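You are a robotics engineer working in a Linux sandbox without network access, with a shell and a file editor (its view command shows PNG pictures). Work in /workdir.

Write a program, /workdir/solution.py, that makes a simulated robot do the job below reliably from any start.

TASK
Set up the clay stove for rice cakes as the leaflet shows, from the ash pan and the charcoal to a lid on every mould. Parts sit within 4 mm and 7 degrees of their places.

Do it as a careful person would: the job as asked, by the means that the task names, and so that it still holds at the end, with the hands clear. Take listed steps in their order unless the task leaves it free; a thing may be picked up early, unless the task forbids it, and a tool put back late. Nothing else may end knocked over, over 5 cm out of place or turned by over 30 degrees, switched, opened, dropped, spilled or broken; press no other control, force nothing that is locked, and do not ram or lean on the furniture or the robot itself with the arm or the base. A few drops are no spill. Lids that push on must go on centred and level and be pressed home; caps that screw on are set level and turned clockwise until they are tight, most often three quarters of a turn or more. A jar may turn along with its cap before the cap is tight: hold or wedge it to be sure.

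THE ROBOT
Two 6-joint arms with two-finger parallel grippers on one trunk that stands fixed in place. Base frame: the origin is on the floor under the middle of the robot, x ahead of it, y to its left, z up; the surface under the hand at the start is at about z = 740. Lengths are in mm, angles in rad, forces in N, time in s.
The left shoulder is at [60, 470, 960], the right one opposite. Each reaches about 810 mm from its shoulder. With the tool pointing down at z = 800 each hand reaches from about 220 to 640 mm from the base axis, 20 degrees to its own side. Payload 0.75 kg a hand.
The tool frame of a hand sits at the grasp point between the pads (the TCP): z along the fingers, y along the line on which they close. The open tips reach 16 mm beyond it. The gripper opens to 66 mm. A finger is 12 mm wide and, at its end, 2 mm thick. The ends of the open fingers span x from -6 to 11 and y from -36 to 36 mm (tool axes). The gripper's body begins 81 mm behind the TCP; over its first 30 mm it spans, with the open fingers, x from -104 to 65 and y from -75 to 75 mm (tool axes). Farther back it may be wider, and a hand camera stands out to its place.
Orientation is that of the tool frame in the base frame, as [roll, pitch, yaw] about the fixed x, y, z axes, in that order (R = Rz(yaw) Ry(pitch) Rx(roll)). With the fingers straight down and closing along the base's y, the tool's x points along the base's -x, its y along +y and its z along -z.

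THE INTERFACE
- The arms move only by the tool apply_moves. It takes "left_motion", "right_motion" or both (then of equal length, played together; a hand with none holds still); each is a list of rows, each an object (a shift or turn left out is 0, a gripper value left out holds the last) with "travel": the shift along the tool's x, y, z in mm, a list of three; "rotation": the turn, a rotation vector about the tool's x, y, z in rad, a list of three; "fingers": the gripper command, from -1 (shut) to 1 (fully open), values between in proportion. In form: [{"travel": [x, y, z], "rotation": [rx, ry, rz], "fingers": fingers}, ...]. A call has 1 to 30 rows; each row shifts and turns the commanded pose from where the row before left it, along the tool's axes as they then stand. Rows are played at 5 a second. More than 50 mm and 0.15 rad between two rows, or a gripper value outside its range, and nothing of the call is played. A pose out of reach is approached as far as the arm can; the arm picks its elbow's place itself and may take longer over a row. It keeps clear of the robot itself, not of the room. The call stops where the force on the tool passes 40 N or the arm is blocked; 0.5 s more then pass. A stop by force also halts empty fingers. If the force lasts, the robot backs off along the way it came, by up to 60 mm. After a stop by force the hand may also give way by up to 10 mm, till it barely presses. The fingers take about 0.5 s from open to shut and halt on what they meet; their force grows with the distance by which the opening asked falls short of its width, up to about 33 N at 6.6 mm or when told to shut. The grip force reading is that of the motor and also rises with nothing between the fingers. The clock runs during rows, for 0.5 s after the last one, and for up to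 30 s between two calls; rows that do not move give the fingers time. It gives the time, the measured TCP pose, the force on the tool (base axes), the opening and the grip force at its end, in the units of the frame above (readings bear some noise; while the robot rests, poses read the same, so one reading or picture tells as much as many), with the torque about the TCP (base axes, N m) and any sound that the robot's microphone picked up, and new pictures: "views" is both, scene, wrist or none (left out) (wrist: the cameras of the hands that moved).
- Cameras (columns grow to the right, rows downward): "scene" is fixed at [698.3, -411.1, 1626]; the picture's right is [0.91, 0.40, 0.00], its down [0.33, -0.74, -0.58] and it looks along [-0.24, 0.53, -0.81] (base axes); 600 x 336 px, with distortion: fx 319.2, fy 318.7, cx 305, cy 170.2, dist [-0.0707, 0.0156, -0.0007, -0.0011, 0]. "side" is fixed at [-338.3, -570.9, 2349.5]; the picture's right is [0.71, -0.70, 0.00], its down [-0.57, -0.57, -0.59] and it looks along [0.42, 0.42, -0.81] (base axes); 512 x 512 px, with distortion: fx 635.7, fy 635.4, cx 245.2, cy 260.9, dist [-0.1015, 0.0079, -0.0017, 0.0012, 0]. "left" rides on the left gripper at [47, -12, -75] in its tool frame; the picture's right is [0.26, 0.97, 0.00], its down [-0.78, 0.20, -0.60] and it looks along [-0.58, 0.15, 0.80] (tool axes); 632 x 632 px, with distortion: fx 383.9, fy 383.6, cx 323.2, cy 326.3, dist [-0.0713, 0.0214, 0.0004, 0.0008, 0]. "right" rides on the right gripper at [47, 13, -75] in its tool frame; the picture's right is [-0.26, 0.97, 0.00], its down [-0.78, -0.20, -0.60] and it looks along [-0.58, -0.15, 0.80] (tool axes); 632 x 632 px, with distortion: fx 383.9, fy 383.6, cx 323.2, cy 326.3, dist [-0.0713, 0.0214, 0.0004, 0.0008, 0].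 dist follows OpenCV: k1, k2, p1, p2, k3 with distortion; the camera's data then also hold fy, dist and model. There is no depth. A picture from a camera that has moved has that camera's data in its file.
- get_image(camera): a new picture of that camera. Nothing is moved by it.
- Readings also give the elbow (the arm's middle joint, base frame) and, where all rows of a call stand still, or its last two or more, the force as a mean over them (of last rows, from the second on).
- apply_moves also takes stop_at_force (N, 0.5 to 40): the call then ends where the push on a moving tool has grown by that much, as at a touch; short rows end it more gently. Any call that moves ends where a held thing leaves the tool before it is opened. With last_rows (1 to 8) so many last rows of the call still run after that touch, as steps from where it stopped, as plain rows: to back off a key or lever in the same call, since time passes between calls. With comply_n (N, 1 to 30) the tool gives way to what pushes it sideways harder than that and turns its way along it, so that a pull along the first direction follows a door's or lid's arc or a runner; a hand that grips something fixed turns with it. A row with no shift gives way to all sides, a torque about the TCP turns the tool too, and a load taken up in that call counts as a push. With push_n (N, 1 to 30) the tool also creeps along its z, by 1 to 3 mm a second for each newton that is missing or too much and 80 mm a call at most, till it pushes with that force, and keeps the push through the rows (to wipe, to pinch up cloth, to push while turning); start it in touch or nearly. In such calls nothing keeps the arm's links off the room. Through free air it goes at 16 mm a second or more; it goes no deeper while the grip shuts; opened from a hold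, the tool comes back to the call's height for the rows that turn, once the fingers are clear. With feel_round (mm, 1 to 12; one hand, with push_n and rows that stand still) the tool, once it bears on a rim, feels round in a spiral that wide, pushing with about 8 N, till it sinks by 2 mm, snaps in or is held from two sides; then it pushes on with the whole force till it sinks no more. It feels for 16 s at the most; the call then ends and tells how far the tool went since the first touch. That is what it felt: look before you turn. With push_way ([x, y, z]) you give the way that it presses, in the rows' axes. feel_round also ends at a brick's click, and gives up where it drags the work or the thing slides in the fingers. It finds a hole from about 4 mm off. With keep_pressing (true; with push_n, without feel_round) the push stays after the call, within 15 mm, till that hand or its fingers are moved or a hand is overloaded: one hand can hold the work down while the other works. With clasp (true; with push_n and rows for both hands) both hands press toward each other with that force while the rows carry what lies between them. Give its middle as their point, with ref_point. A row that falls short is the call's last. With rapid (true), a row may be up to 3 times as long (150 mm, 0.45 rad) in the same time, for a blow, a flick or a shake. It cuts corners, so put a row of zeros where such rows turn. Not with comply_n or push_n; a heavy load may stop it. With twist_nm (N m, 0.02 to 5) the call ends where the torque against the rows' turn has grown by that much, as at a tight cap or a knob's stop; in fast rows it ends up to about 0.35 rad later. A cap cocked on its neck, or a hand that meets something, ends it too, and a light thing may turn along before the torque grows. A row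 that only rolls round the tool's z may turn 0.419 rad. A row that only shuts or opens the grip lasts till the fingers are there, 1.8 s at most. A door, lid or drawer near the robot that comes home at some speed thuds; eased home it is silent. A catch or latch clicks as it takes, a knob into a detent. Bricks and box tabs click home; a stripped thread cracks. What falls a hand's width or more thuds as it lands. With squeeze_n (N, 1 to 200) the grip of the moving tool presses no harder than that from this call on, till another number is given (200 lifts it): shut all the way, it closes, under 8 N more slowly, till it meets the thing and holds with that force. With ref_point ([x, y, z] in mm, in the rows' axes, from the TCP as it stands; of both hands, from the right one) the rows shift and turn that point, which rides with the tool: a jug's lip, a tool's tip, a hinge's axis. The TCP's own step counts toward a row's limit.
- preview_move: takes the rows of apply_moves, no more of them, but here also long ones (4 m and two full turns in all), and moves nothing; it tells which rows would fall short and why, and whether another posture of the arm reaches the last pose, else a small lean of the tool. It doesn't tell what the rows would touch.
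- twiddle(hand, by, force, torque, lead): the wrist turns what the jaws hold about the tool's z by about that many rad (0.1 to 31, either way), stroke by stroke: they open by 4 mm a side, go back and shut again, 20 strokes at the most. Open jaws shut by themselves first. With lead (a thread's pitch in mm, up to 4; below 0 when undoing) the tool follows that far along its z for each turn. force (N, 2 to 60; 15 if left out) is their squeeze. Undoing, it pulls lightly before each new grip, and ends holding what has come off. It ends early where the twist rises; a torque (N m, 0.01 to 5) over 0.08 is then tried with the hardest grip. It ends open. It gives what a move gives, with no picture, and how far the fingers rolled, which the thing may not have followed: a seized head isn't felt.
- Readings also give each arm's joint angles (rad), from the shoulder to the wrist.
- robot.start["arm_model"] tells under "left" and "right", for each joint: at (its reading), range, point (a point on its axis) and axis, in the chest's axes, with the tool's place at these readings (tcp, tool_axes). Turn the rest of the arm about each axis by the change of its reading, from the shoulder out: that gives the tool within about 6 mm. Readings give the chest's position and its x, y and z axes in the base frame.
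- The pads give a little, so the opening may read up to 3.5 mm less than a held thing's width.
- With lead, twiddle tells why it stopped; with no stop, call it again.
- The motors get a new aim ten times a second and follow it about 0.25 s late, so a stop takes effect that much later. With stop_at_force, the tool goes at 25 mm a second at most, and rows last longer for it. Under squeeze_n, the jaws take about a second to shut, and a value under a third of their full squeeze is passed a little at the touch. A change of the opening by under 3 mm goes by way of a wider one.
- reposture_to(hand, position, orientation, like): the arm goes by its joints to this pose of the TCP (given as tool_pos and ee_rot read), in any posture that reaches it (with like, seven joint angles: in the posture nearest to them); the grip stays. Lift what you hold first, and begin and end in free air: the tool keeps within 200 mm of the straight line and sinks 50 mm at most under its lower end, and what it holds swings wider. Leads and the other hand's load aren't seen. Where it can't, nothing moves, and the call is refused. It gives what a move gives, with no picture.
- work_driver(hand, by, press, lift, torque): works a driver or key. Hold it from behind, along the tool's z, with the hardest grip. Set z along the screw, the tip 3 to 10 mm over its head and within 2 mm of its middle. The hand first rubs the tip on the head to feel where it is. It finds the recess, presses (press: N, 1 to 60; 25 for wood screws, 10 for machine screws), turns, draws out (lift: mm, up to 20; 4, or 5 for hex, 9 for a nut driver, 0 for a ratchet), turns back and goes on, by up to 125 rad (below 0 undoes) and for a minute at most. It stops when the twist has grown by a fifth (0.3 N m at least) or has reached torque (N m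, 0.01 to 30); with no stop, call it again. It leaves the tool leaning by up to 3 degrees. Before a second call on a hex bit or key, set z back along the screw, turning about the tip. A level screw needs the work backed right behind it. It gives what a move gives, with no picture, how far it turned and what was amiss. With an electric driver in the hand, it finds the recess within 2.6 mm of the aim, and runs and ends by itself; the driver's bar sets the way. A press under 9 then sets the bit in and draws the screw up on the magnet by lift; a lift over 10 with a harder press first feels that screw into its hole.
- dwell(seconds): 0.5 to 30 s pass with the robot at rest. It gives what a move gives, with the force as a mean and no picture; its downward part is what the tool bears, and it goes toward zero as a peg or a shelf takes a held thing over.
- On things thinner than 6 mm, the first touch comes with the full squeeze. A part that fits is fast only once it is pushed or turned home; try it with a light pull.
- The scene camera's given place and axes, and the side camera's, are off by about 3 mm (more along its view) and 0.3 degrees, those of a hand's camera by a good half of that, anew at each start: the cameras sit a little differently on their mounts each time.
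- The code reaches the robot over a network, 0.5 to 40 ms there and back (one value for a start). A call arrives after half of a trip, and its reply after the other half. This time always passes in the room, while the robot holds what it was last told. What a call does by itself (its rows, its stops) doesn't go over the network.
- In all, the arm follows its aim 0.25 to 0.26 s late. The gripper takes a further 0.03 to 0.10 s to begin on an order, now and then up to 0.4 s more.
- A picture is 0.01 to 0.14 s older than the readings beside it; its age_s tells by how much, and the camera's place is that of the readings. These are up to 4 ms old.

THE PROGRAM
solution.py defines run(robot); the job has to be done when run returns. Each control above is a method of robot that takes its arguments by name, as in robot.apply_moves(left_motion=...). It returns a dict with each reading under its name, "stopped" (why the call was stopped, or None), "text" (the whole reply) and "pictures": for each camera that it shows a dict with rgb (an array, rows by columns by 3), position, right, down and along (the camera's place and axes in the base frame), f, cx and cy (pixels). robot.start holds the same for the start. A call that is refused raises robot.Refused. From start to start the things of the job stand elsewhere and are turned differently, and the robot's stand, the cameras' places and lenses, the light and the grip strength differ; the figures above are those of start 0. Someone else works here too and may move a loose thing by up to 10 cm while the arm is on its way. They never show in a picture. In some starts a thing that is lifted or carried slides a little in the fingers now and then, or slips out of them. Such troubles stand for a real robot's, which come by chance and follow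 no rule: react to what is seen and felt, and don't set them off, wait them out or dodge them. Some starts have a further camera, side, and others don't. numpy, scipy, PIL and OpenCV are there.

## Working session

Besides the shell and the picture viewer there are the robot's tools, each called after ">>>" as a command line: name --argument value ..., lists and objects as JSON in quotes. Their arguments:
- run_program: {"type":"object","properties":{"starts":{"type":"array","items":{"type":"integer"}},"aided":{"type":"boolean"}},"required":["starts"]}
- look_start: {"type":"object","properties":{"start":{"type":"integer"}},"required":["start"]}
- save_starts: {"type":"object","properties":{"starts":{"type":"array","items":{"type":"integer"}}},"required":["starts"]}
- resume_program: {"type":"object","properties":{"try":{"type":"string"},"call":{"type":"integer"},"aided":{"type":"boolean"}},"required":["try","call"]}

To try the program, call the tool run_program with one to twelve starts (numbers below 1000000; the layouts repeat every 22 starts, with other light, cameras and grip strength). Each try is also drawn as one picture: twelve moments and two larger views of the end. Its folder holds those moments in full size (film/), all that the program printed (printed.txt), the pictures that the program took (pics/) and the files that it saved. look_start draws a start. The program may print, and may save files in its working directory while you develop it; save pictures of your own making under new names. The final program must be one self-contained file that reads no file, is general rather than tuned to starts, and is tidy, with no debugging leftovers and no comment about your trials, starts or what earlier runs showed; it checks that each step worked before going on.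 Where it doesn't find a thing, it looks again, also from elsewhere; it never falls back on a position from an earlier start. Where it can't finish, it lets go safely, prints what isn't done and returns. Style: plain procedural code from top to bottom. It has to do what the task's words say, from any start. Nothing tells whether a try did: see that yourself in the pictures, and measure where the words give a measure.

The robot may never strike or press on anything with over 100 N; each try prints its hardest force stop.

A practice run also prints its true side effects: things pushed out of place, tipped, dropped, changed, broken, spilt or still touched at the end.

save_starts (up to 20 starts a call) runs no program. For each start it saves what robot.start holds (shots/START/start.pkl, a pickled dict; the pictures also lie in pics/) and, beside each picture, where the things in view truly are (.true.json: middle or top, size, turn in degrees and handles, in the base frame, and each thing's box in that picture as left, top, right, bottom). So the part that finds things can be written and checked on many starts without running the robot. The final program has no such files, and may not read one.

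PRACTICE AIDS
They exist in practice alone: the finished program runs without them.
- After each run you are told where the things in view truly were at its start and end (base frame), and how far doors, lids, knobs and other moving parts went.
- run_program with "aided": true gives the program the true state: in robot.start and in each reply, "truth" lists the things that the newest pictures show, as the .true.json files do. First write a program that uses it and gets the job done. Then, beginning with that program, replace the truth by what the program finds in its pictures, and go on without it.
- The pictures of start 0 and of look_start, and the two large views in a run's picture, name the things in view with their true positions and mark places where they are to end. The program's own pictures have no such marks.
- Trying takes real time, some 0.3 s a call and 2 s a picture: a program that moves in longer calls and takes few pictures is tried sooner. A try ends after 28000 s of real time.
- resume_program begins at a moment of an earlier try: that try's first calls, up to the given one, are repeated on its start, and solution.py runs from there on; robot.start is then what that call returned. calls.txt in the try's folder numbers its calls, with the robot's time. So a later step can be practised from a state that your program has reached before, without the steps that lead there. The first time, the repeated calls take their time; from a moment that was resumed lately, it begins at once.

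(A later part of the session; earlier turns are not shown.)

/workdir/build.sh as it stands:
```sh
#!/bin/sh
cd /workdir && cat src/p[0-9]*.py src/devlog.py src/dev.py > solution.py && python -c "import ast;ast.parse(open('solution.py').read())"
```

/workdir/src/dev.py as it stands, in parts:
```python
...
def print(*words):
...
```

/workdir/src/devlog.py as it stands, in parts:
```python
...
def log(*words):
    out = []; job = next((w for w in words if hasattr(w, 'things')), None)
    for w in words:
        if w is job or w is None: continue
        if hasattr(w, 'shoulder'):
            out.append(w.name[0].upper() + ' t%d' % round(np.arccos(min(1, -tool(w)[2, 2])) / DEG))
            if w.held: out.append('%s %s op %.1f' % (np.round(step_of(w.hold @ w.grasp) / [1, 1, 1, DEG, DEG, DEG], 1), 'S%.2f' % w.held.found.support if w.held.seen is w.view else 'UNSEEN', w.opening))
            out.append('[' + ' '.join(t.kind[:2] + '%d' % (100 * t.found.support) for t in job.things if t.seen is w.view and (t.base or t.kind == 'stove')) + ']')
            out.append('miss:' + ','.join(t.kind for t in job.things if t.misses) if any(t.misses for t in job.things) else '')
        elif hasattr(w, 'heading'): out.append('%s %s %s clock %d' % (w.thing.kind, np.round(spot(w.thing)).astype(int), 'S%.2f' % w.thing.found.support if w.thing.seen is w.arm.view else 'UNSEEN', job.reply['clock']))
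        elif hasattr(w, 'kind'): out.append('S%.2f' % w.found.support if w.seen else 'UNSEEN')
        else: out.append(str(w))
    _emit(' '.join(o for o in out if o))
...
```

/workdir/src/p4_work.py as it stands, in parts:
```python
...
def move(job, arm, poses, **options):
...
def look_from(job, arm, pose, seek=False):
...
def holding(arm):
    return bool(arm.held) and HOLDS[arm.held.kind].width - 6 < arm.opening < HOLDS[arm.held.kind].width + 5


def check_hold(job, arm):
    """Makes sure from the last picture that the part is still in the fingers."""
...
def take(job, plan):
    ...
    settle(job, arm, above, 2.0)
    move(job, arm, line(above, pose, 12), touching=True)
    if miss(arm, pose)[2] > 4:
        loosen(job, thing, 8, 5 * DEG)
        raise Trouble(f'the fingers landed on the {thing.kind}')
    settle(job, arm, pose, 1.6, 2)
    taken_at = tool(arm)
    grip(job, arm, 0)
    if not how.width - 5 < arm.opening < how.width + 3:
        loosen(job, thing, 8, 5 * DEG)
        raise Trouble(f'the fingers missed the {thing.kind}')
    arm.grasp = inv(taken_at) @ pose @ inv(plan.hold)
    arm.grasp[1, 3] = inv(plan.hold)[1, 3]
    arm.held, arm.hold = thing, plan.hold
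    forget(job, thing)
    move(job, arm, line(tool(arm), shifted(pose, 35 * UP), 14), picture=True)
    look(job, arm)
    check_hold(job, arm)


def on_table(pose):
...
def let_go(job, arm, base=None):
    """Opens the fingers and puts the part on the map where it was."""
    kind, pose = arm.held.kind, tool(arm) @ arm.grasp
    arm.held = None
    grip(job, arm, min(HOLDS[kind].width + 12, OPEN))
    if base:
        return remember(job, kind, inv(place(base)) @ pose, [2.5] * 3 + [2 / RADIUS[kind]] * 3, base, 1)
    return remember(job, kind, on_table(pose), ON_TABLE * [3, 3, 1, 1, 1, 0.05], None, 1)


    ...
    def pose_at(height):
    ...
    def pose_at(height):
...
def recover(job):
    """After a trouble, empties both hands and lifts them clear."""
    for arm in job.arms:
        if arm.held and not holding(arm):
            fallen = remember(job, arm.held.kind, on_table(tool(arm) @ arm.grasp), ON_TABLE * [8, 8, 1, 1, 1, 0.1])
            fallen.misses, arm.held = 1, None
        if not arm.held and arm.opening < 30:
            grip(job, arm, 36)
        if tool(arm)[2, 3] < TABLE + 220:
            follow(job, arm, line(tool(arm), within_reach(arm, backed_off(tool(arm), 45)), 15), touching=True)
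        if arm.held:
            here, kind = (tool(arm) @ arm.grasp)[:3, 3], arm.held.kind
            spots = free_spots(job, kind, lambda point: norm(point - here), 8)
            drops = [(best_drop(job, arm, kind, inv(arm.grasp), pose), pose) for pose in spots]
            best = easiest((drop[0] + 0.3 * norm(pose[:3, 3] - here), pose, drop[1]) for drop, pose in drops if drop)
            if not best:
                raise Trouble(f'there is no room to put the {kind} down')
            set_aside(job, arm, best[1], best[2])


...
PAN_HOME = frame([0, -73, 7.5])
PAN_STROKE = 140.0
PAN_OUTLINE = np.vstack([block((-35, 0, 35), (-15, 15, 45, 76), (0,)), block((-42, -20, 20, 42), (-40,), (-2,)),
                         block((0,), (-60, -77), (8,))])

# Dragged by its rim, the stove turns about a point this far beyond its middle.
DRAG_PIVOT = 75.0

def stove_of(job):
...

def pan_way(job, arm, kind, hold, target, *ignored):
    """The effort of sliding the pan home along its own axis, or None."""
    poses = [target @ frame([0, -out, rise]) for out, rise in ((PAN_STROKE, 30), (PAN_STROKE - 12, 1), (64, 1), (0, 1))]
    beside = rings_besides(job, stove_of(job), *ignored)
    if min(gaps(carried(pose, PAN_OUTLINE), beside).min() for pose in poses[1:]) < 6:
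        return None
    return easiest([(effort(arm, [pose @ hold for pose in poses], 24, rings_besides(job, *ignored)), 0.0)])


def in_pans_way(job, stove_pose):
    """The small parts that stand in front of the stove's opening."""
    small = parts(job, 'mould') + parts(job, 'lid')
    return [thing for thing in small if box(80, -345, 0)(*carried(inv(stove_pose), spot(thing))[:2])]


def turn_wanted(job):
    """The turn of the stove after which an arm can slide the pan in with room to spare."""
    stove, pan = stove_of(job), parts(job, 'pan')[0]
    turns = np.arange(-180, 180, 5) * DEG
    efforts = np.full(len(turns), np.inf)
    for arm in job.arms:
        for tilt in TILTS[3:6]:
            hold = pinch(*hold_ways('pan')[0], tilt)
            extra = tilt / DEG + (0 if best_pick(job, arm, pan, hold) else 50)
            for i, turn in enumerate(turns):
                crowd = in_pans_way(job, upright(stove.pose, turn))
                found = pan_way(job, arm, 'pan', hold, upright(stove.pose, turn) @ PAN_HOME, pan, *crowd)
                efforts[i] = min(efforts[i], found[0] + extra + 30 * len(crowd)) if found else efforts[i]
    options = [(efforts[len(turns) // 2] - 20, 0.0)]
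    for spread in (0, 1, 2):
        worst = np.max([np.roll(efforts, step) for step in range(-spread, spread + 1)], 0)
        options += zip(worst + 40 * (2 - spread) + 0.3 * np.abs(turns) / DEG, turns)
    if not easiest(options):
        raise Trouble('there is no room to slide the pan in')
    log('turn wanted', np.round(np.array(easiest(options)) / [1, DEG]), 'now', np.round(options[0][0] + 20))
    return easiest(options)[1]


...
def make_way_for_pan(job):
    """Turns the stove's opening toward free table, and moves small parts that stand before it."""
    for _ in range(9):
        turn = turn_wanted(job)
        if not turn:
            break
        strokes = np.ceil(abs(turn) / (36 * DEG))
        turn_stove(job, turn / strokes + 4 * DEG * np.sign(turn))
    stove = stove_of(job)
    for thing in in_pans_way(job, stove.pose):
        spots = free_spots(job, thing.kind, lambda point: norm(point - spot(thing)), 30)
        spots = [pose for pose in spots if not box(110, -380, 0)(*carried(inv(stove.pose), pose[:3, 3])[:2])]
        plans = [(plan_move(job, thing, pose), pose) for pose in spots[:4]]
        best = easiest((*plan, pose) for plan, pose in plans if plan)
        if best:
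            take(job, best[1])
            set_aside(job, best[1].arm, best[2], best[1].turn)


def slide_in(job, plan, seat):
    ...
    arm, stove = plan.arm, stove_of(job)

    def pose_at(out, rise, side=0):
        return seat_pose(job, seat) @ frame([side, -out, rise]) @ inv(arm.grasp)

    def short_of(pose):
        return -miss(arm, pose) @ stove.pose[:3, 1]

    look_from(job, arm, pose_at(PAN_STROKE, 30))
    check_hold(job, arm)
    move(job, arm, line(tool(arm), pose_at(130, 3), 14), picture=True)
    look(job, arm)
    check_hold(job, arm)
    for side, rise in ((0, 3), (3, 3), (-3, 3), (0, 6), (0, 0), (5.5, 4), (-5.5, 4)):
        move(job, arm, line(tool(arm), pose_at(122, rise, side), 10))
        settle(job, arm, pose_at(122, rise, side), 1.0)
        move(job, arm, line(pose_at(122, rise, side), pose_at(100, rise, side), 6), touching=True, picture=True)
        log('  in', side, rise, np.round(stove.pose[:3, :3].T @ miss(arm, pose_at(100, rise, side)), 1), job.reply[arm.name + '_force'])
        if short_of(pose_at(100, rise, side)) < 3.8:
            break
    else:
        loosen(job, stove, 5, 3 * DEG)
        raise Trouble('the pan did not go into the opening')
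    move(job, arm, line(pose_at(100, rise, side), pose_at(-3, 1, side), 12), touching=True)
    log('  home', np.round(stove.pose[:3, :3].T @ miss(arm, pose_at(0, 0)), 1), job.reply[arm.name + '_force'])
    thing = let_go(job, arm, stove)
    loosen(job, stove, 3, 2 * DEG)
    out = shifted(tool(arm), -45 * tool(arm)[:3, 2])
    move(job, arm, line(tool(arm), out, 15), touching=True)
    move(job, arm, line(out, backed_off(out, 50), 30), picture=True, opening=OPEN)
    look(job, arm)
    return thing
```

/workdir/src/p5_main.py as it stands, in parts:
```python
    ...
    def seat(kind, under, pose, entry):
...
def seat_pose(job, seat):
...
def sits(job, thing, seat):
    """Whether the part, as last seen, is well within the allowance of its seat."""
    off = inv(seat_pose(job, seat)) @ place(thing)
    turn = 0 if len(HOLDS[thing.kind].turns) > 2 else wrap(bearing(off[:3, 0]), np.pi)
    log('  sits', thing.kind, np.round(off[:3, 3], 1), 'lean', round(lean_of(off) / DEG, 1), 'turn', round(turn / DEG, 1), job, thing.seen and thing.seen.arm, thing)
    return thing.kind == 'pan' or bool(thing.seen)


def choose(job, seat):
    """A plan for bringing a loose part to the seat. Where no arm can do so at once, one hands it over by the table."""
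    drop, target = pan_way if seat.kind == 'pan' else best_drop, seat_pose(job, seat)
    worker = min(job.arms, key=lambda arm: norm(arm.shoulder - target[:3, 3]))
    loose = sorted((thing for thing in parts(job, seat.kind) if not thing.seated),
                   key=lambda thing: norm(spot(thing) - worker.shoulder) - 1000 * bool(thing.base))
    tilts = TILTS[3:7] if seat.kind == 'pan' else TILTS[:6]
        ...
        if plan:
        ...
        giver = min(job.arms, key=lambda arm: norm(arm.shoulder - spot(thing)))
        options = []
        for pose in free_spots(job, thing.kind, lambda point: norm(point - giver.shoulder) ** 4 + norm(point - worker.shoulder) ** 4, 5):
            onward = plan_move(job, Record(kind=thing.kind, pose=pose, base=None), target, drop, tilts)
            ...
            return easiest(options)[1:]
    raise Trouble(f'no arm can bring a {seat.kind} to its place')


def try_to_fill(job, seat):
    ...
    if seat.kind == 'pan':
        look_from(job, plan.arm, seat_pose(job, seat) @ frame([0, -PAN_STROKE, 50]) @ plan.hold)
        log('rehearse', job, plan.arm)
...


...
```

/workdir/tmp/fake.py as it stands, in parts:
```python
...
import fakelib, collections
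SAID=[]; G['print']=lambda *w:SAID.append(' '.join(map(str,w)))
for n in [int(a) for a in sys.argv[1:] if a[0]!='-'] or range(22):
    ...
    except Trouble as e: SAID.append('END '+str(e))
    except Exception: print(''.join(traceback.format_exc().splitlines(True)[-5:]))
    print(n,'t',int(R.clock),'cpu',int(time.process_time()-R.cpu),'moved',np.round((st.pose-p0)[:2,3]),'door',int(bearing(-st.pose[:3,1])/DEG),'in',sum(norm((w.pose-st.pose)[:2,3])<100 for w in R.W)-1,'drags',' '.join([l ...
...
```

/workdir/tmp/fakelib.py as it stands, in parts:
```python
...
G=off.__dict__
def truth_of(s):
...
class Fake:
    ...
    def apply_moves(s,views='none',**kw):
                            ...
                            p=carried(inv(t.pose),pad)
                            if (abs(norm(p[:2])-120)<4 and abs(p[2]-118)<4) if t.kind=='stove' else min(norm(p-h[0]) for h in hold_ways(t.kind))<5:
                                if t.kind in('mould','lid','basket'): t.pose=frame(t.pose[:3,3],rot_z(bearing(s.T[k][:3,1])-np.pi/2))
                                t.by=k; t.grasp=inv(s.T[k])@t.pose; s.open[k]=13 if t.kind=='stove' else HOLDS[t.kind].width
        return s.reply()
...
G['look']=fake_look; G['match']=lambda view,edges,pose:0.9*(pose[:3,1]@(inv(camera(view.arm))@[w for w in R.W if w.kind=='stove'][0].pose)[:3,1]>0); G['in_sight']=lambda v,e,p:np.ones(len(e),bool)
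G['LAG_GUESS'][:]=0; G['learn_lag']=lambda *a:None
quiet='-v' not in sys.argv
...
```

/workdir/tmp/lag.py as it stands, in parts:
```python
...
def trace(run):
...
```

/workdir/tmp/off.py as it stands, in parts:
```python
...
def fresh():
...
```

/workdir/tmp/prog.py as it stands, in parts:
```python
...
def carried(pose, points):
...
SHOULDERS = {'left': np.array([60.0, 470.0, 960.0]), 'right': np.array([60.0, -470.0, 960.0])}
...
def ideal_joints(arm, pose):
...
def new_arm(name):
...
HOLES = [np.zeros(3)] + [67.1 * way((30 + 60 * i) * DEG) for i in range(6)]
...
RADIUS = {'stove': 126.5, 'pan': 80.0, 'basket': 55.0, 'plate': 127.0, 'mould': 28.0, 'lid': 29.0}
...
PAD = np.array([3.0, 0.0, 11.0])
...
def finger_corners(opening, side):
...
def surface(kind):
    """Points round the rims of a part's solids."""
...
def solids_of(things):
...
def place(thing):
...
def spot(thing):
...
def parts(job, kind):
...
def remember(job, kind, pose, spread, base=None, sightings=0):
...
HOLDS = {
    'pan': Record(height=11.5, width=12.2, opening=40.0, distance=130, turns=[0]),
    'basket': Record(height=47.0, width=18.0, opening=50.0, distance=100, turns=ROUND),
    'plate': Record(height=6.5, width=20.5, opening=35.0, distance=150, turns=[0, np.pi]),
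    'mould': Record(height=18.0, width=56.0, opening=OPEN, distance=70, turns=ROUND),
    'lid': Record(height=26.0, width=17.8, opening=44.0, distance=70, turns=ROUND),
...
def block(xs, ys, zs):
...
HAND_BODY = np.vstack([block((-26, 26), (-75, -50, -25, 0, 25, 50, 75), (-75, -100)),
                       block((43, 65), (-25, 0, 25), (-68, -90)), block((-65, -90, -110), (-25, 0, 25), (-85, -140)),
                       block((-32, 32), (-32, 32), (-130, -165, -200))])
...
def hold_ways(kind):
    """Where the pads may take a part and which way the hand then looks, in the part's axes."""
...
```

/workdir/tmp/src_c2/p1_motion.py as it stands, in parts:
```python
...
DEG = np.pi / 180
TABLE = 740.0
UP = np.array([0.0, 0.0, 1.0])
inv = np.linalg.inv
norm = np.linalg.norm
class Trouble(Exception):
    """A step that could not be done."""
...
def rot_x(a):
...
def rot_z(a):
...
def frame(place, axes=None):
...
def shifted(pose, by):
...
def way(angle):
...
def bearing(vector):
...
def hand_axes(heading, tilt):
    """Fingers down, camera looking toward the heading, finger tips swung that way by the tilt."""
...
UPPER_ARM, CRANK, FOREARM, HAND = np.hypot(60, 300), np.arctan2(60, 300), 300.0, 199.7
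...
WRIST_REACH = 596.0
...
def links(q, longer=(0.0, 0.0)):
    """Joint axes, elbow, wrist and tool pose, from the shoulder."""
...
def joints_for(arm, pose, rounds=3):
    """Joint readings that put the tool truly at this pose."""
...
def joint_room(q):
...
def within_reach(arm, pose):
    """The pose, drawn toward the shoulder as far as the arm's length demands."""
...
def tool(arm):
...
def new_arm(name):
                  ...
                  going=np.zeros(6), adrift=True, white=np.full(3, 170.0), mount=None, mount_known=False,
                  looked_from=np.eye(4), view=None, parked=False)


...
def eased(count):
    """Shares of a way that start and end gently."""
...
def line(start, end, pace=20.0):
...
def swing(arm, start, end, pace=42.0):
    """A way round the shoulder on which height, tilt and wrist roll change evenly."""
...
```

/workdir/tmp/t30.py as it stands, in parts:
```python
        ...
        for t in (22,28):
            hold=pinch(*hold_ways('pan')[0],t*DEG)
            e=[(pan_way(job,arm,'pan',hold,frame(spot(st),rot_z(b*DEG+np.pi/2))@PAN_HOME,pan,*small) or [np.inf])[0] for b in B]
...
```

```bash
cd /workdir/tmp && cat > t33.py <<'E'
from t31 import *
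A=np.array([r[1:5] for r in rows])
F=np.vstack([finger_corners(66,s)[:9] for s in(-1,1)])
def pred2(body,front,top,R,H):
    out=[]
    for name,h,t,z,y,lim,p in rows:
        P=carried(p,body); a=P[(P[:,2]<top)&(np.abs(P[:,1])<625)]; v=320+front-a[:,0].min() if len(a) else 0
        dy=np.abs(np.abs(P[:,1])-470); b=(P[:,2]<H)&(dy<R)
        if b.any(): v=max(v,(320+60+np.sqrt(R*R-dy[b]**2)-P[b,0]).max())
        out.append(max(170,v))
    return np.array(out)
for name,body in (('old',np.vstack([HAND_BODY,F])),('old+',np.vstack([HAND_BODY,F,block((-24,24),(-64,64),(-50,))])),
    ('spec',np.vstack([block((-26,26),(-75,-50,-25,0,25,50,75),(-81,-100)),block((43,60),(-22,0,22),(-75,-90)),block((-65,-90,-104),(-25,0,25),(-85,-140)),block((-32,32),(-32,32),(-130,-165,-200)),F,block((-22,22),(-62,62),(-50,))]))):
    for front,top,R,H in ((178,835,1,0),(180,845,1,0),(180,845,115,960),(180,845,125,900),(180,850,125,960)):
        e=L-pred2(body,front,top,R,H); k=L>171; low=k&(A[:,2]<790); print(name,front,top,R,H,np.round(np.percentile(e[k],[5,25,50,75,95,100])),'low',np.round(np.percentile(e[low],[5,25,50,75,95,100])))
E
python t33.py
```

```text
260
old 178 835 1 0 [-17.  -4.  -0.   8.  20.  47.] low [-20.  -7.  -1.   5.  17.  23.]
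old 180 845 1 0 [-24. -12.  -5.   0.  14.  45.] low [-26. -18.  -7.  -2.  11.  17.]
old 180 845 115 960 [-31. -18. -10.  -5.   2.  15.] low [-27. -18. -10.  -5.   2.  15.]
old 180 845 125 900 [-28. -20. -12.  -5.   3.  15.] low [-28. -21. -13.  -6.   2.  15.]
old 180 850 125 960 [-39. -22. -18.  -9.  -2.  15.] low [-31. -21. -18. -10.  -2.  15.]
old+ 178 835 1 0 [-17.  -7.  -4.   1.  18.  47.] low [-20.  -8.  -6.  -3.   7.  19.]
old+ 180 845 1 0 [-24. -13.  -9.  -4.  11.  45.] low [-26. -18. -10.  -8.  -3.  16.]
old+ 180 845 115 960 [-31. -18. -11.  -8.  -3.   6.] low [-27. -18. -11.  -8.  -5.  -1.]
old+ 180 845 125 900 [-29. -21. -12.  -8.  -3.   6.] low [-28. -21. -13. -10.  -6.  -1.]
old+ 180 850 125 960 [-39. -22. -18. -11.  -5.   3.] low [-31. -21. -18. -11.  -7.  -3.]
spec 178 835 1 0 [-11.  -5.  -2.   3.  18.  47.] low [-12.  -5.  -3.   0.  10.  19.]
spec 180 845 1 0 [-22. -10.  -6.  -3.  11.  45.] low [-23. -12.  -7.  -4.   0.  17.]
spec 180 845 115 960 [-27. -14.  -8.  -6.  -2.   6.] low [-23. -14.  -8.  -5.  -2.   2.]
spec 180 845 125 900 [-27. -19. -10.  -6.  -2.   5.] low [-24. -19. -10.  -6.  -3.   1.]
spec 180 850 125 960 [-34. -21. -13.  -8.  -3.   3.] low [-26. -20. -12.  -7.  -4.   1.]
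```

```bash
cd /workdir && cat > src/p3_plan.py <<'E'


# ---------------------------------------------------------------- planning

OPEN = 66.0
TABLE_BACK = 680.0
TILTS = np.array([0, 8, 16, 22, 28, 34, 40, 45, 50, 55]) * DEG
ROUND = np.arange(24) * 15 * DEG
SIGHT = np.array([-0.27, 0.0, 0.963])

# For each kind: how far the fingers open round it, from how far off it is looked at, the turns
# at which it fits its seat, and its holds. A hold is the point between the pads and the hand's
# heading, both in the part's axes, and the part's width there.
HANDLING = {
    'pan': Record(opening=36.0, distance=130, turns=[0],
                  holds=[((0, -57, 12.5), np.pi / 2, 12.2)] + [((side * 33.5, 10, 14), turn * np.pi / 2, 2.5)
                                                              for side in (-1, 1) for turn in (-1, 1)]),
    'basket': Record(opening=50.0, distance=100, turns=ROUND, holds=[((0, 0, 47), 0, 18.0)]),
    'plate': Record(opening=35.0, distance=150, turns=[0, np.pi],
                    holds=[(hole / 2 + 6.5 * UP, bearing(hole) + side * np.pi / 2, 20.5) for hole in HOLES[1:] for side in (-1, 1)]),
    'mould': Record(opening=OPEN, distance=70, turns=ROUND, holds=[((0, 0, 18), 0, 56.0)]),
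    'lid': Record(opening=44.0, distance=70, turns=ROUND, holds=[((0, 0, 26), 0, 17.8)]),
}


def block(xs, ys, zs):
    return np.array([(x, y, z) for x in xs for y in ys for z in zs], float)


def finger_points(opening):
    return np.vstack([finger_corners(opening, side)[:9] for side in (-1, 1)])


# The gripper's rail, its camera, the housing opposite the camera, and the wrist.
HAND_BODY = np.vstack([block((-26, 26), (-75, -50, -25, 0, 25, 50, 75), (-81, -100)),
                       block((43, 62), (-22, 0, 22), (-73, -90)), block((-65, -90, -104), (-25, 0, 25), (-85, -140)),
                       block((-32, 32), (-32, 32), (-130, -165, -200))])
OPEN_HAND = np.vstack([HAND_BODY, finger_points(OPEN), block((-22, 22), (-62, 62), (-50,))])


def is_round(kind):
    return len(HANDLING[kind].turns) > 2


def rings_besides(job, *left_out):
    return solids_of([thing for thing in job.things if all(thing is not other for other in left_out)])


def gaps(points, rings):
    """How far each point is from the parts."""
    radial = norm(points[:, None, :2] - rings[:, :2], axis=2)
    across = np.maximum(radial - rings[:, 3], rings[:, 2] - radial)
    upright = np.maximum(points[:, 2:] - rings[:, 5], rings[:, 4] - points[:, 2:])
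    return np.maximum(across, upright).min(1, initial=500)


def stand_gap(points):
    """How far the points are from the robot's deck and the feet of its arms."""
    x, y, z = points[:, 0], np.abs(points[:, 1]), points[:, 2]
    return min(np.max([x - 180, y - 630, z - 845], 0).min(), np.maximum(np.hypot(x - 60, y - 470) - 115, z - 960).min())


def room(arm, pose, q, opening, rings):
    """The least room that fingers, hand and forearm have to spare at this pose and these joints."""
    _, elbow, wrist, as_read = links(q)
    body = np.vstack([carried(pose, HAND_BODY), np.linspace(wrist, elbow, 8)[:6] + arm.shoulder - 38 * UP])
    hand = np.vstack([carried(pose, OPEN_HAND), carried(as_read, OPEN_HAND) + arm.shoulder])
    return min(gaps(carried(pose, finger_points(opening)), rings).min() - 1, gaps(body, rings).min() - 7,
               body[:, 2].min() - TABLE - 7, stand_gap(hand))


def backed_off(pose, distance):
    return shifted(pose, distance * (0.25 * UP - 0.75 * pose[:3, 2]))


def effort(arm, poses, opening, rings):
    """How awkward these poses are for the arm. Infinite where one cannot be taken."""
    total = 0
    for pose in poses:
        if norm(pose[:3, 3] - pose[:3, 2] * HAND - arm.shoulder) > WRIST_REACH + 25:
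            return np.inf
        q = joints_for(arm, pose, 2)
        spare = joint_room(q)
        gap = room(arm, pose, q, opening, rings) if spare > 0.02 else -1
        if gap < 0:
            return np.inf
        overhang = max(carried(pose, HAND_BODY)[:, 0].max() - TABLE_BACK, 0)
        failures = sum(norm(pose[:3, 3] - bad[:3, 3]) < 150 and np.trace(pose[:3, :3].T @ bad[:3, :3]) > 2.85 for bad in arm.failed_at)
        total = max(total, 6 * abs(q[5]) + 6 * abs(q[3]) + 150 * max(0.25 - spare, 0) + 3 * max(8 - gap, 0)
                    + 0.4 * overhang + 15 * failures)
    return total


def easiest(options):
    """The (effort, ...) option of least effort, or None."""
    return min((option for option in options if option[0] < np.inf), key=lambda option: option[0], default=None)


def pinch(point, heading, tilt):
    return frame(point, hand_axes(heading, tilt)) @ frame(-PAD)


def upright(pose, turn=0.0):
    return frame(pose[:3, 3], rot_z(bearing(pose[:3, 0]) + turn))


def pick_pose(thing, hold, heading):
    """The tool's pose for a hold. A round part is taken at any heading."""
    if is_round(thing.kind):
        point = carried(hold, PAD)
        return frame(carried(place(thing), point) - point, rot_z(heading)) @ hold
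    return upright(place(thing)) @ hold


def best_pick(job, arm, thing, hold):
    """The easiest heading at which the arm can take a part by this hold."""
    rings = rings_besides(job, thing, *parts(job, 'plate') * bool(thing.base))
    headings = ROUND + bearing(place(thing.base or thing)[:3, 0]) if is_round(thing.kind) else [0]
    poses = [(pick_pose(thing, hold, heading), heading) for heading in headings]
    return easiest((effort(arm, [pose, backed_off(pose, 50)], HANDLING[thing.kind].opening, rings), heading) for pose, heading in poses)


def best_drop(job, arm, kind, hold, target, leaving=None):
    """The easiest turn at which the arm can set a part down at the target."""
    how = HANDLING[kind]
    rings = rings_besides(job, leaving, *parts(job, 'plate') * bool(target[2, 3] > TABLE + 100))
    poses = [(target @ frame(0, rot_z(turn)) @ hold, turn) for turn in how.turns]
    return easiest((effort(arm, [pose, shifted(pose, 35 * UP)], how.opening, rings), turn) for pose, turn in poses)


def plan_move(job, thing, target, drop=best_drop, tilts=TILTS):
    """The easiest way for an arm to take the part and set it down at the target, or None."""
    options = []
    for tilt in tilts:
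        if options and tilt / DEG > easiest(options)[0]:
            break
        for arm in job.arms:
            for point, heading, width in HANDLING[thing.kind].holds:
                hold = pinch(point, heading, tilt)
                end = drop(job, arm, thing.kind, hold, target, thing)
                pick = end and best_pick(job, arm, thing, hold)
                if pick:
                    plan = Record(arm=arm, thing=thing, hold=hold, width=width, heading=pick[1], turn=end[1])
                    options.append((tilt / DEG + pick[0] + end[0] + 25 * (width < 6), plan))
    return easiest(options)


def free_spots(job, kind, remoteness, leaving=None):
    """Poses with room for a part on the stretch of table that the parts first stood on, nearest first."""
    grid = block(np.arange(205 + RADIUS[kind], job.stove_home[0] + 70, 20), np.arange(-600, 950, 20), [TABLE])
    roomy = grid[gaps(grid + 5 * UP, rings_besides(job, leaving)) > RADIUS[kind] + (10 if kind == 'pan' else 25)]
    spots = []
    for point in sorted(roomy, key=remoteness):
        if cv2.pointPolygonTest(job.field, tuple(point[:2]), True) > -15 and all(norm(point - other) > 50 for other in spots):
            spots.append(point)
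    return [frame(point, rot_z(turn)) for point in spots for turn in (ROUND[::3] if kind == 'pan' else [0])]


def aloft(arm, pose, height):
    """The pose raised to a height and drawn in from the back of the table."""
    out = pose[:3, 3] - arm.shoulder
    reach = 570 + HAND * max(pose[:2, 2] @ out[:2] / norm(out[:2]) - 0.3, 0)
    lifted = shifted(pose, max(height - pose[2, 3], 0) * UP - max(norm(out[:2]) - reach, 0) * way(bearing(out)))
    return within_reach(arm, lifted)


def route(job, arm, goal):
    """The lowest way to the goal that keeps the hand and what it holds clear of everything."""
    start, rings = tool(arm), rings_besides(job)
    load = carried(arm.grasp, surface(arm.held.kind)) if arm.held else PAD[None]

    def spare(pose):
        q, points = joints_for(arm, pose, 1), carried(pose, load)
        return min(room(arm, pose, q, OPEN, rings), gaps(points, rings).min(), stand_gap(points), 22 + 200 * joint_room(q))

    wanted, ways = min(22, spare(start) - 2, spare(goal) - 2), []
    for height in TABLE + np.array([70, 100, 140, 180, 220, 270]):
        first, last = aloft(arm, start, height), aloft(arm, goal, height)
        across = swing(arm, first, last)
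        poses = line(start, first, 35) + across + line(last, goal, 30)
        least = min(min(map(spare, poses)) - wanted, min(map(spare, across[1:-2]), default=22) - 22)
        ways.append((-least, poses))
        if least >= 0:
            break
    return easiest(ways)[1]


def view_pose(arm, target, distance, heading, tilt):
    """The tool's pose at which the camera has the target at that distance, clear of the fingers."""
    axes = hand_axes(heading, tilt)
    side = 1 if arm.name == 'right' else -1
    offset = np.array([47, 12.5 * side, -76]) + distance * (SIGHT - [0, 0.07 * side, 0])
    return within_reach(arm, frame(np.array(target) - axes @ offset, axes))


def best_view(job, arm, target, distance, headings=ROUND, tilts=(-15, 0, 15, 30)):
    """The easiest pose from which the arm sees the target, or None."""
    rings, options = rings_besides(job), []
    for heading in headings:
        for tilt in tilts:
            pose = view_pose(arm, target, distance, heading, tilt * DEG)
            askew = np.cross(carried(inv(pose @ arm.mount), target), inv(arm.mount)[:3, :3] @ SIGHT)
            options.append((effort(arm, [pose], OPEN, rings) + 0.3 * abs(tilt) + 0.4 * norm(askew), pose))
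    return easiest(options)
E
python - <<'E'
def sub(f,*pairs):
    s=open(f).read()
    for a,b in zip(pairs[::2],pairs[1::2]):
        assert a in s,(f,a); s=s.replace(a,b)
    open(f,'w').write(s)
open('/workdir/tmp/ed.py','w').write('''def sub(f,*pairs):
    f='/workdir/'+f; s=open(f).read()
    for a,b in zip(pairs[::2],pairs[1::2]):
        assert a in s,(f,a); s=s.replace(a,b)
    open(f,'w').write(s)
def between(f,a,b,new):
    f='/workdir/'+f; s=open(f).read(); i=s.index(a); j=s.index(b,i+1) if b else len(s); open(f,'w').write(s[:i]+new+s[j:])
''')
import sys; sys.path.insert(0,'/workdir/tmp')
from ed import *
sub('src/p1_motion.py',"looked_from=np.eye(4), view=None, parked=False)","looked_from=np.eye(4), view=None, parked=False, failed_at=[])")
sub('src/p4_work.py',
"HOLDS[arm.held.kind].width - 6 < arm.opening < HOLDS[arm.held.kind].width + 5","arm.plan.width - 6 < arm.opening < arm.plan.width + 5",
"if not how.width - 5 < arm.opening < how.width + 3:","if not plan.width - 5 < arm.opening < plan.width + 3:",
"arm.held, arm.hold = thing, plan.hold","arm.held, arm.plan = thing, plan",
"min(HOLDS[kind].width + 12, OPEN)","min(arm.plan.width + 12, OPEN)",
"HOLDS[","HANDLING[",
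"    for arm in job.arms:\n        if arm.held and not holding(arm):","    for arm in job.arms:\n        if not arm.parked:\n            arm.failed_at.append(tool(arm))\n        if arm.held and not holding(arm):",
"lambda point: norm(point - here), 8)","lambda point: norm(point - here))[:40]",
"lambda point: norm(point - spot(thing)), 30)","lambda point: norm(point - spot(thing)))",
"pinch(*hold_ways('pan')[0], tilt)","pinch(*HANDLING['pan'].holds[0][:2], tilt)",
"(0 if best_pick(job, arm, pan, hold) else 50)","(0 if best_pick(job, arm, pan, hold) else 30)",
"turn / strokes + 4 * DEG * np.sign(turn)","turn / strokes + DRAG_LAG * np.sign(turn)",
"# Dragged by its rim, the stove turns about a point this far beyond its middle.\nDRAG_PIVOT = 75.0","# Dragged by its rim, the stove turns about a point this far beyond its middle, and trails the hand.\nDRAG_PIVOT, DRAG_LAG = 75.0, 3 * DEG")
between('src/p4_work.py','PAN_STROKE = 140.0','PAN_OUTLINE','''PAN_PATH = [(140, 45), (128, 16), (124, 3), (100, 3), (60, 2), (20, 1), (0, 1)]
''')
between('src/p4_work.py','def pan_way(','def in_pans_way','''def pan_drawn(out, rise, side=0):
    """The pan's pose from its home, that far drawn out and raised. Its handle goes up as it comes out."""
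    dip = 3 * DEG * np.clip((out - 20) / 90, 0, 1)
    return frame([side, 76.5 - out, rise], rot_x(-dip)) @ frame([0, -76.5, 0])


def pan_way(job, arm, kind, hold, target, *ignored):
    """The effort of sliding the pan home along its own axis, or None."""
    poses = [target @ pan_drawn(out, rise) for out, rise in PAN_PATH]
    outline = np.vstack([carried(pose, PAN_OUTLINE) for pose in poses])
    if gaps(outline, rings_besides(job, stove_of(job), *ignored)).min() < 0.5:
        return None
    return easiest([(effort(arm, [pose @ hold for pose in poses[::2]], 24, rings_besides(job, *ignored)), 0.0)])


''')
sub('src/p4_work.py',"return seat_pose(job, seat) @ frame([side, -out, rise]) @ inv(arm.grasp)","return seat_pose(job, seat) @ pan_drawn(out, rise, side) @ inv(arm.grasp)",
"""    look_from(job, arm, pose_at(PAN_STROKE, 30))
    check_hold(job, arm)
    move(job, arm, line(tool(arm), pose_at(130, 3), 14), picture=True)
""","""    look_from(job, arm, pose_at(*PAN_PATH[0]))
    check_hold(job, arm)
    move(job, arm, line(tool(arm), pose_at(*PAN_PATH[1]), 14) + [pose_at(*PAN_PATH[2])], picture=True)
""",
"    move(job, arm, line(pose_at(100, rise, side), pose_at(-3, 1, side), 12), touching=True)\n","    move(job, arm, [pose_at(100 - 103 * share, rise + (1 - rise) * share, side) for share in eased(10)], touching=True)\n")
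sub('src/p5_main.py',"0 if len(HOLDS[thing.kind].turns) > 2 else","0 if is_round(thing.kind) else","seat_pose(job, seat) @ frame([0, -PAN_STROKE, 50]) @ plan.hold","seat_pose(job, seat) @ pan_drawn(*PAN_PATH[0]) @ plan.hold")
between('src/p5_main.py','        options = []\n        for pose in free_spots','    raise Trouble(f\'no arm','''        spots = free_spots(job, thing.kind, lambda point: norm(point - giver.shoulder) ** 4 + norm(point - worker.shoulder) ** 4, thing)
        options = []
        for pose in [on_table(target @ pan_drawn(135, 0))] * (seat.kind == 'pan') + spots:
            onward = len(options) < 4 and plan_move(job, Record(kind=thing.kind, pose=pose, base=None), target, drop, tilts)
            first = onward and plan_move(job, thing, pose)
            options += [(first[0] + 2 * onward[0], first[1], pose)] if first else []
        if options:
            return easiest(options)[1:]
''')
sub('src/devlog.py','w.hold @ w.grasp','w.plan.hold @ w.grasp')
sub('tmp/fakelib.py',"min(norm(p-h[0]) for h in hold_ways(t.kind))<5","min(norm(p-h[0]) for h in HANDLING[t.kind].holds)<5","HOLDS[t.kind].width","min(HANDLING[t.kind].holds,key=lambda h:norm(p-h[0]))[2]","G['LAG_GUESS'][:]=0;","G['LAG_GUESS'][:]=0; G['DRAG_LAG']=0;")
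sub('tmp/t30.py',"*hold_ways('pan')[0]","*HANDLING['pan'].holds[0][:2]")
E
./build.sh; python tmp/t30.py
```

```text
0 [486. 277.]  l22: 65-135(32) 210-250(32) l28: 65-135(16) 215-245(16) pick 28 26 19 26 30 46 59
1 [467.  16.]  l22: 60-120(25) l28: 65-115(14) pick 15 16 18 24 29 48 -
2 [492. 214.]  l22: 65-130(31) 210-235(31) l28: 65-130(16) 215-235(16) pick 17 15 17 20 37 - -
3 [484. 375.]  l22: 90-90(33) 110-145(33) 210-265(33) l28: 90-90(19) 110-140(18) 215-265(17) pick 11 19 17 19 20 22 31
4 [473. 170.]  l22: 115-125(39) 215-230(31) l28: 115-125(28) 220-225(24) pick 20 15 17 18 19 23 31
5 [537. 385.]  l22: 80-150(32) 190-260(32) l28: 85-150(16) 190-255(16) pick 9 12 15 17 - - -
6 [457. 249.]  l22: 60-130(32) 220-245(32) l28: 60-130(16) 225-245(16) pick 29 15 17 32 - - -
7 [499. 285.]  l22: 65-135(32) 205-250(32) l28: 70-140(16) 210-245(16) pick 29 35 28 20 22 40 55
8 [467. 349.]  l22: 65-135(33) 220-265(33) l28: 65-135(17) 225-260(17) pick 29 23 - - - - -
9 [490. 314.]  l22: 65-70(32) 95-95(32) 115-140(32) 210-255(32) l28: 70-70(29) 95-95(19) 115-140(18) 215-250(16) pick 14 23 22 19 21 22 50
10 [492. 320.]  l22: 65-70(32) 115-140(32) 210-255(32) l28: 70-70(31) 115-140(18) 215-250(16) pick - - - - - - -
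11 [466. 166.]  l22: 60-125(31) 220-230(32) l28: 60-125(16) 225-225(27) pick 25 15 17 18 24 32 38
12 [476. 307.]  l22: 60-135(32) 215-255(32) l28: 65-135(16) 220-250(16) pick - - 42 24 21 27 43
13 [468. 268.]  l22: 60-130(32) 220-250(32) l28: 60-135(16) 220-245(16) pick 23 20 17 19 20 31 -
14 [455. 295.]  l22: 60-130(33) 220-255(33) l28: 60-130(17) 225-250(17) pick 22 36 37 38 44 - -
15 [487. 246.]  l22: 65-130(32) 210-240(32) l28: 65-135(16) 215-240(16) pick 26 28 20 26 33 52 70
16 [441. 281.]  l22: 75-80(33) 100-125(33) 225-255(33) l28: 75-80(19) 100-125(18) 230-250(17) pick - - - - - - -
17 [481. 348.]  l22: 65-140(33) 215-260(33) l28: 70-140(16) 215-260(16) pick 48 - - - - - -
18 [554. 141.]  l22: 75-135(27) 160-220(27) l28: 75-130(15) 165-215(14) pick 12 14 16 18 18 19 23
19 [495. 219.]  l22: 65-130(31) 205-235(31) l28: 65-130(16) 210-235(16) pick 13 15 17 18 24 - -
20 [474. 229.]  l22: 60-130(32) 215-240(32) l28: 60-130(16) 220-240(16) pick - - - - - - -
21 [436. 341.]  l22: 110-130(34) 225-270(33) l28: 110-125(19) 235-265(17) pick - - - - - - -
```

```bash
cd /workdir && python - <<'E'
import sys; sys.path.insert(0,'/workdir/tmp')
from ed import *
sub('src/p4_work.py',"(100, 3), (60, 2), (20, 1), (0, 1)]","(100, 3), (60, 1), (30, 1), (0, 1)]","np.clip((out - 20) / 90, 0, 1)","np.clip((out - 15) / 50, 0, 1)",
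"rise + (1 - rise) * share, side)","max(rise - 6 * share, 1), side)","*ignored)).min() < 0.5:","*ignored)).min() < 0:")
E
./build.sh; cat > tmp/fakeall.sh <<'E'
#!/bin/sh
cd /workdir; python -c "import sys; sys.path.insert(0,'tmp'); import off"; echo ${@:-$(seq 0 21)} | OMP_NUM_THREADS=1 xargs -P 2 -n 1 python tmp/fake.py 2>&1 | cut -c1-250 | sort -n -s
E
chmod +x tmp/fakeall.sh; time tmp/fakeall.sh
```

```text
Still running in the background as job /tmp/bash_jobs.1000/9a2ba4c31e3d (pid 2793).
```

```bash
ps aux | grep fake.py | grep -v grep | awk '{print $10,$11,$12,$13,$14,$15}'
```

```text
0:00 xargs -P 2 -n 1
```

```bash
kill -- -$(cat /tmp/bash_jobs.1000/9a2ba4c31e3d/pid); cd /workdir; sleep 1; OMP_NUM_THREADS=1 python -m cProfile -o tmp/prof tmp/fake.py 0 | cut -c1-250; python -c "
import pstats; p=pstats.Stats('/workdir/tmp/prof'); p.sort_stats('cumtime').print_stats(22)" | tail -26 | cut -c1-130
```

```text
0 t 496 cpu 21 moved [ 6. 17.] door 134 in 17 drags -25 -25 | L28 L0 L0 L0 L0 L0 L16 L28 R8 L0 R34 L0 L0 L0 L8 L16 L34 R0 L0 R0 L0  

   ncalls  tottime  percall  cumtime  percall filename:lineno(function)
    390/1    0.003    0.000   22.035   22.035 {built-in method builtins.exec}
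        1    0.000    0.000   22.035   22.035 tmp/fake.py:1(<module>)
        1    0.001    0.001   21.613   21.613 /workdir/tmp/prog.py:1524(run)
        1    0.000    0.000   21.174   21.174 /workdir/tmp/prog.py:1512(set_up)
       17    0.000    0.000   20.927    1.231 /workdir/tmp/prog.py:1499(fill)
       21    0.001    0.000   20.926    0.996 /workdir/tmp/prog.py:1481(try_to_fill)
73680/21663    0.026    0.000   12.627    0.001 {built-in method builtins.min}
    14682    0.151    0.000   11.716    0.001 /workdir/tmp/prog.py:929(effort)
       21    0.001    0.000   10.733    0.511 /workdir/tmp/prog.py:1457(choose)
       55    0.006    0.000   10.515    0.191 /workdir/tmp/prog.py:984(plan_move)
    19621    0.171    0.000   10.040    0.001 /workdir/tmp/prog.py:168(joints_for)
     2144    0.003    0.000    9.707    0.005 /workdir/tmp/prog.py:947(easiest)
     9121    0.008    0.000    9.696    0.001 /workdir/tmp/prog.py:949(<genexpr>)
      332    0.023    0.000    7.684    0.023 /workdir/tmp/prog.py:976(best_drop)
     7772    0.019    0.000    7.292    0.001 /workdir/tmp/prog.py:981(<genexpr>)
    37184    0.521    0.000    5.810    0.000 /workdir/tmp/prog.py:158(true_pose)
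    16767    0.236    0.000    4.981    0.000 /workdir/tmp/prog.py:916(room)
        1    0.000    0.000    4.925    4.925 /workdir/tmp/prog.py:1377(make_way_for_pan)
       53    0.000    0.000    4.797    0.091 /workdir/tmp/prog.py:1100(look_from)
       53    0.001    0.000    4.757    0.090 /workdir/tmp/prog.py:1090(go)
   135704    1.838    0.000    4.732    0.000 /workdir/tmp/prog.py:116(links)
        3    0.008    0.003    3.950    1.317 /workdir/tmp/prog.py:1312(turn_wanted)
```

```bash
cd /workdir && python - <<'E'
import sys; sys.path.insert(0,'/workdir/tmp')
from ed import *
sub('src/p3_plan.py',"        q = joints_for(arm, pose, 2)\n","        q = joints_for(arm, pose, 1)\n")
sub('tmp/fake.py',"SAID=[]; G['print']=lambda *w:SAID.append(' '.join(map(str,w)))","""SAID=[]
def say(*w):
    SAID.append(' '.join(map(str,w))); fakelib.JOB=JOBS[-1]
    pickle.dump([(t.kind,place(t),t.seated) for t in JOBS[-1].things],open(f'/workdir/tmp/stuck{n}.pkl','wb')); raise SystemError(SAID[-1]+' '+str([np.round(spot(t)[:2]).tolist() for t in JOBS[-1].things if not t.seated and t.kind in SAID[-1]]))
G['print']=say; JOBS=[]; su=G['set_up']; G['set_up']=lambda job:(JOBS.append(job),su(job))""","    except Exception:","    except SystemError as e: SAID[:]=[str(e)]\n    except Exception:")
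E
sed -i 's/ | sort -n -s//; s/cut -c1-250/stdbuf -oL cut -c1-250/' tmp/fakeall.sh; time timeout 560 tmp/fakeall.sh
```

```text
1 t 500 cpu 11 moved [ 11. -29.] door 81 in 17 drags 27 22 30 | L28 L22 L16 R16 R34 R34 R16 R0 R16 R45 R22 R16 L28 R34 R16 R0 R8 R22  
0 t 496 cpu 13 moved [ 6. 17.] door 134 in 17 drags -25 -25 | L28 L0 L0 L0 L0 L0 L16 L28 R8 L0 R34 L0 L0 L0 L8 L16 L34 R0 L0 R0 L0  
3 t 447 cpu 10 moved [-25.  14.] door 89 in 17 drags 30 28 35 | L28 L0 L0 L22 L0 L0 L16 L22 L28 L34 L0 L0 L0 L0 L8 L34 R22 L0  
4 t 655 cpu 23 moved [12. 16.] door 114 in 17 drags -33 -35 | L28 L0 L0 L0 L28 R8 L8 R8 L8 R8 L0 R8 L0 R8 L0 L8 L28 L34 R16 L8 R28 L0 R0 L0 R34 L0  
5 t 463 cpu 13 moved [-18.  30.] door 152 in 17 drags -28 | L0 L34 L0 L8 L0 L0 L16 L22 L34 R34 L0 R34 L0 L8 L0 L0 L0 L22 L34 L34  
2 t 484 cpu 52 moved [13. 15.] door 105 in 16 drags -35 -35 | L28 L0 L0 L0 L0 L0 L22 R8 L0 R40 L0 R8 L0 L0 L8 L8 L34 L34 R0 L0 {'no arm can bring a lid to its place [[643.0, 17.0]]': 1} 
7 t 432 cpu 43 moved [-14.   2.] door 114 in 16 drags -35 -30 | L28 L0 L0 L16 L0 L8 L8 L16 L22 L28 L0 L0 L0 L28 R0 L0 R0 L0 {'no arm can bring a lid to its place [[667.0, 55.0]]': 1} 
8 t 508 cpu 12 moved [11. 17.] door 117 in 17 drags -30 -30 | L0 L28 L0 L0 L0 L0 L8 L16 L22 L28 R40 L0 L0 L0 L0 L16 L45 L0 R0 L0 R0 L0  
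6 t 543 cpu 70 moved [0. 0.] door 89 in 16 drags  | L22 L0 L0 L0 L0 L22 R0 L0 R0 L0 R40 L0 R0 L0 L0 L22 L22 R0 L0 R0 L0 R8 L0 {'no arm can bring a lid to its place [[574.0, 67.0]]': 1} 
10 t 291 cpu 23 moved [ 2. 12.] door 116 in 9 drags -32 -30 | L0 L28 L0 L0 L0 L0 L16 L0 L34 R16 L0 {'no arm can bring a mould to its place [[709.0, 188.0]]': 1} 
9 t 443 cpu 37 moved [5. 1.] door 107 in 16 drags -35 -20 -20 | L28 L0 L0 L0 L0 L0 L8 L28 L34 R0 L0 L0 L0 L0 L28 L34 R0 L0 {'no arm can bring a lid to its place [[668.0, -50.0]]': 1} 
11 t 638 cpu 15 moved [18. 24.] door 95 in 17 drags -28 -30 -30 | L28 L0 L0 L0 L0 L16 R22 L8 R0 L0 R0 L0 R0 L0 L0 L28 L34 R0 L8 R45 L0 R0 L0 R22 L0  
13 t 76 cpu 4 moved [-5. 30.] door 107 in 0 drags -25 -25 -25 |  {'no arm can bring a pan to its place [[289.0, 505.0]]': 1} 
14 t 458 cpu 9 moved [-14.   2.] door 115 in 17 drags -35 -30 | L28 L0 L0 L0 L0 L0 L16 L22 L34 L34 L0 L0 L8 L22 L28 R22 L0 R8 L0  
12 t 309 cpu 48 moved [23. 39.] door 147 in 9 drags -35 | L28 L0 L0 L0 L0 L16 R0 L8 R0 L8 R28 L0 {'no arm can bring a mould to its place [[702.0, 239.0]]': 1} 
16 t 530 cpu 12 moved [ -2. -13.] door 107 in 17 drags -27 -25 -25 | L0 L28 L0 L0 L0 L0 L22 L28 L22 L22 R0 L0 L0 L0 L0 L22 R0 L0 R0 L0 R28 L0  
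15 t 294 cpu 33 moved [ 9. 18.] door 129 in 9 drags -25 -25 | L22 L0 L0 L0 L0 L0 L28 R0 L0 R28 L0 {'no arm can bring a mould to its place [[667.0, 79.0]]': 1} 
17 t 480 cpu 11 moved [ 7. 19.] door 119 in 17 drags -32 -30 | L0 L28 L0 L0 L0 L0 L0 L0 L22 L28 R28 L0 L0 L0 L0 L22 L28 R0 L0 L40 L0  
18 t 648 cpu 16 moved [0. 0.] door -180 in 17 drags  | L0 L28 L8 L0 L8 R0 L0 R0 L0 R22 L16 R0 L28 R0 L22 R8 L8 L16 L8 L28 L34 R34 L28 R8 L28 R40 L16  
19 t 534 cpu 11 moved [12. 15.] door 105 in 17 drags -35 -35 | L22 L0 L0 L0 L0 L16 L28 R0 L0 R34 L0 R0 L0 L0 L0 L0 L16 L34 R0 L0 R8 L0  
21 t 498 cpu 11 moved [ 6. -5.] door 112 in 17 drags -32 -20 -15 | L16 L28 L0 L0 L0 L16 L8 L28 L34 R0 L8 R0 L8 L0 L0 L0 L0 L8 L8 L22  
20 t 528 cpu 61 moved [ 8. 17.] door 129 in 16 drags -27 -28 | L0 L22 L0 L0 L0 L0 L0 L22 L28 R0 L0 R28 L0 L0 L8 L34 R0 L0 R0 L0 R0 L0 {'no arm can bring a lid to its place [[674.0, 77.0]]': 1} 
real	5m0.885s
user	9m14.441s
sys	0m0.857s
```

```bash
cd /workdir && cat > tmp/t34.py <<'E'
import sys; sys.path.insert(0,'/workdir/tmp')
from fakelib import *
def why(arm,pose,opening,rings):
    d=norm(pose[:3,3]-pose[:3,2]*HAND-arm.shoulder); q=ideal_joints(arm,pose); _,elbow,wrist,_=links(q)
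    return np.array([WRIST_REACH-d if d>585 else 11, joint_room(q)*100, gaps(carried(pose,finger_points(opening)),rings).min(), gaps(carried(pose,HAND_BODY),rings).min(), gaps(np.linspace(wrist,elbow,8)[:6]+arm.shoulder-38*UP,rings).min(), carried(pose,HAND_BODY)[:,2].min()-TABLE])
for n in (2,6,7,9,10,12,15,20):
    job=fresh()
    for k,p,s in pickle.load(open(f'/workdir/tmp/stuck{n}.pkl','rb')): remember(job,k,p,np.ones(6),None,1).seated=s
    kind='mould' if n in(10,12,15) else 'lid'; t=[t for t in parts(job,kind) if not t.seated][0]; rings=rings_besides(job,t)
    print(n,kind,np.round(spot(t)[:2]),'stove',np.round(spot(stove_of(job))[:2]),[int(norm((spot(t)-a.shoulder)[:2])) for a in job.arms])
    for arm in job.arms:
        res=[]
        for tilt in range(20,75,2):
            hold=pinch(HANDLING[kind].holds[0][0],0,tilt*DEG)
            for h in range(-90,91,3):
                w=why(arm,pick_pose(t,hold,h*DEG),HANDLING[kind].opening,rings); res.append(((w-[0,2,1,7,7,7]).min(),tilt,h,w))
        res.sort(key=lambda r:-r[0]); ok=[r for r in res if r[0]>0]
        if res[0][0]>-25: print('   ',arm.name,res[0][1:3],np.round(res[0][3]),'ok tilts',sorted({r[1] for r in ok}),'headings',sorted({r[2] for r in ok}))
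E
python tmp/t34.py | cut -c1-260
```

```text
2 lid [643.  17.] stove [505. 229.] [738, 759]
    left (62, -18) [11. -3. 57.  3. 12. 13.] ok tilts [] headings []
    right (68, 45) [ 11.  -7. 100.  89. 224.   3.] ok tilts [] headings []
6 lid [574.  67.] stove [457. 249.] [653, 743]
    left (42, 15) [11.  4. 35.  8. 58. 49.] ok tilts [38, 40, 42, 44] headings [15]
    right (66, 54) [ 11.  -0.  69.  71. 211.   6.] ok tilts [] headings []
7 lid [667.  55.] stove [485. 287.] [735, 802]
    left (52, -30) [ 11.   3. 104.  13.  18.  31.] ok tilts [52, 54] headings [-39, -30, -27, -24]
9 lid [668. -50.] stove [495. 315.] [800, 738]
    right (64, 45) [ 11.   1. 255. 243. 374.  10.] ok tilts [] headings []
10 mould [709. 188.] stove [494. 332.] [707, 924]
    left (42, -33) [11.  7. 83. 11. 18. 41.] ok tilts [38, 40, 42, 44, 48, 50, 52] headings [-42, -39, -36, -33, -30, -27, -24, -21, -18, -15, -12, -9, -6, -3, 0, 3]
12 mould [702. 239.] stove [499. 346.] [682, 956]
    left (30, 0) [ 9.  3. 43.  7. 44. 61.] ok tilts [30] headings [0]
15 mould [667.  79.] stove [496. 264.] [722, 818]
    left (42, -33) [11.  0. 34.  7. 18. 41.] ok tilts [] headings []
20 lid [674.  77.] stove [482. 246.] [729, 822]
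    left (46, -33) [11.  2. 74.  7.  9. 42.] ok tilts [] headings []
```

```bash
cd /workdir && cat > tmp/t35.py <<'E'
import sys; sys.path.insert(0,'/workdir/tmp')
from fakelib import *
st=pickle.load(open('/workdir/shots/0/start.pkl','rb'))
for k in('left','right'):
    m=st['arm_model'][k]; print(k,[np.round(j['range'],3).tolist() for j in (m['joints'] if isinstance(m,dict) and 'joints' in m else m)])
arm=new_arm('left')
for z in (758,766,770):
  for lim in (1.17,1.24):
    out=[]
    for t in range(30,76,5):
        best=0
        for d in range(650,800):
            p=pinch(arm.shoulder*[1,1,0]+[d,0,z],0,t*DEG); w=p[:3,3]-p[:3,2]*HAND-arm.shoulder; q=ideal_joints(arm,p)
            if norm(w)<604 and q[1]<lim: best=d; b=q
        out.append(f'{t}:{best}(e{b[2]:.2f} w{b[4]*np.sign(np.cos(b[3])):.2f})')
    print(z,lim,*out)
# distances of all small things
for n in range(22):
    W=[w for w in truth_of(n) if w.kind in('mould','lid')]; d=sorted((int(min(norm((w.pose[:3,3]-s)[:2]) for s in SHOULDERS.values())),w.kind[0]) for w in W)[::-1]
    print(n,[f'{k}{x}' for x,k in d if x>680],end='; ')
E
python tmp/t35.py | cut -c1-700
```

```text
Traceback (most recent call last):
  File "/workdir/tmp/t35.py", line 5, in <module>
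    m=st['arm_model'][k]; print(k,[np.round(j['range'],3).tolist() for j in (m['joints'] if isinstance(m,dict) and 'joints' in m else m)])
                                            ~^^^^^^^^^
TypeError: string indices must be integers, not 'str'
```

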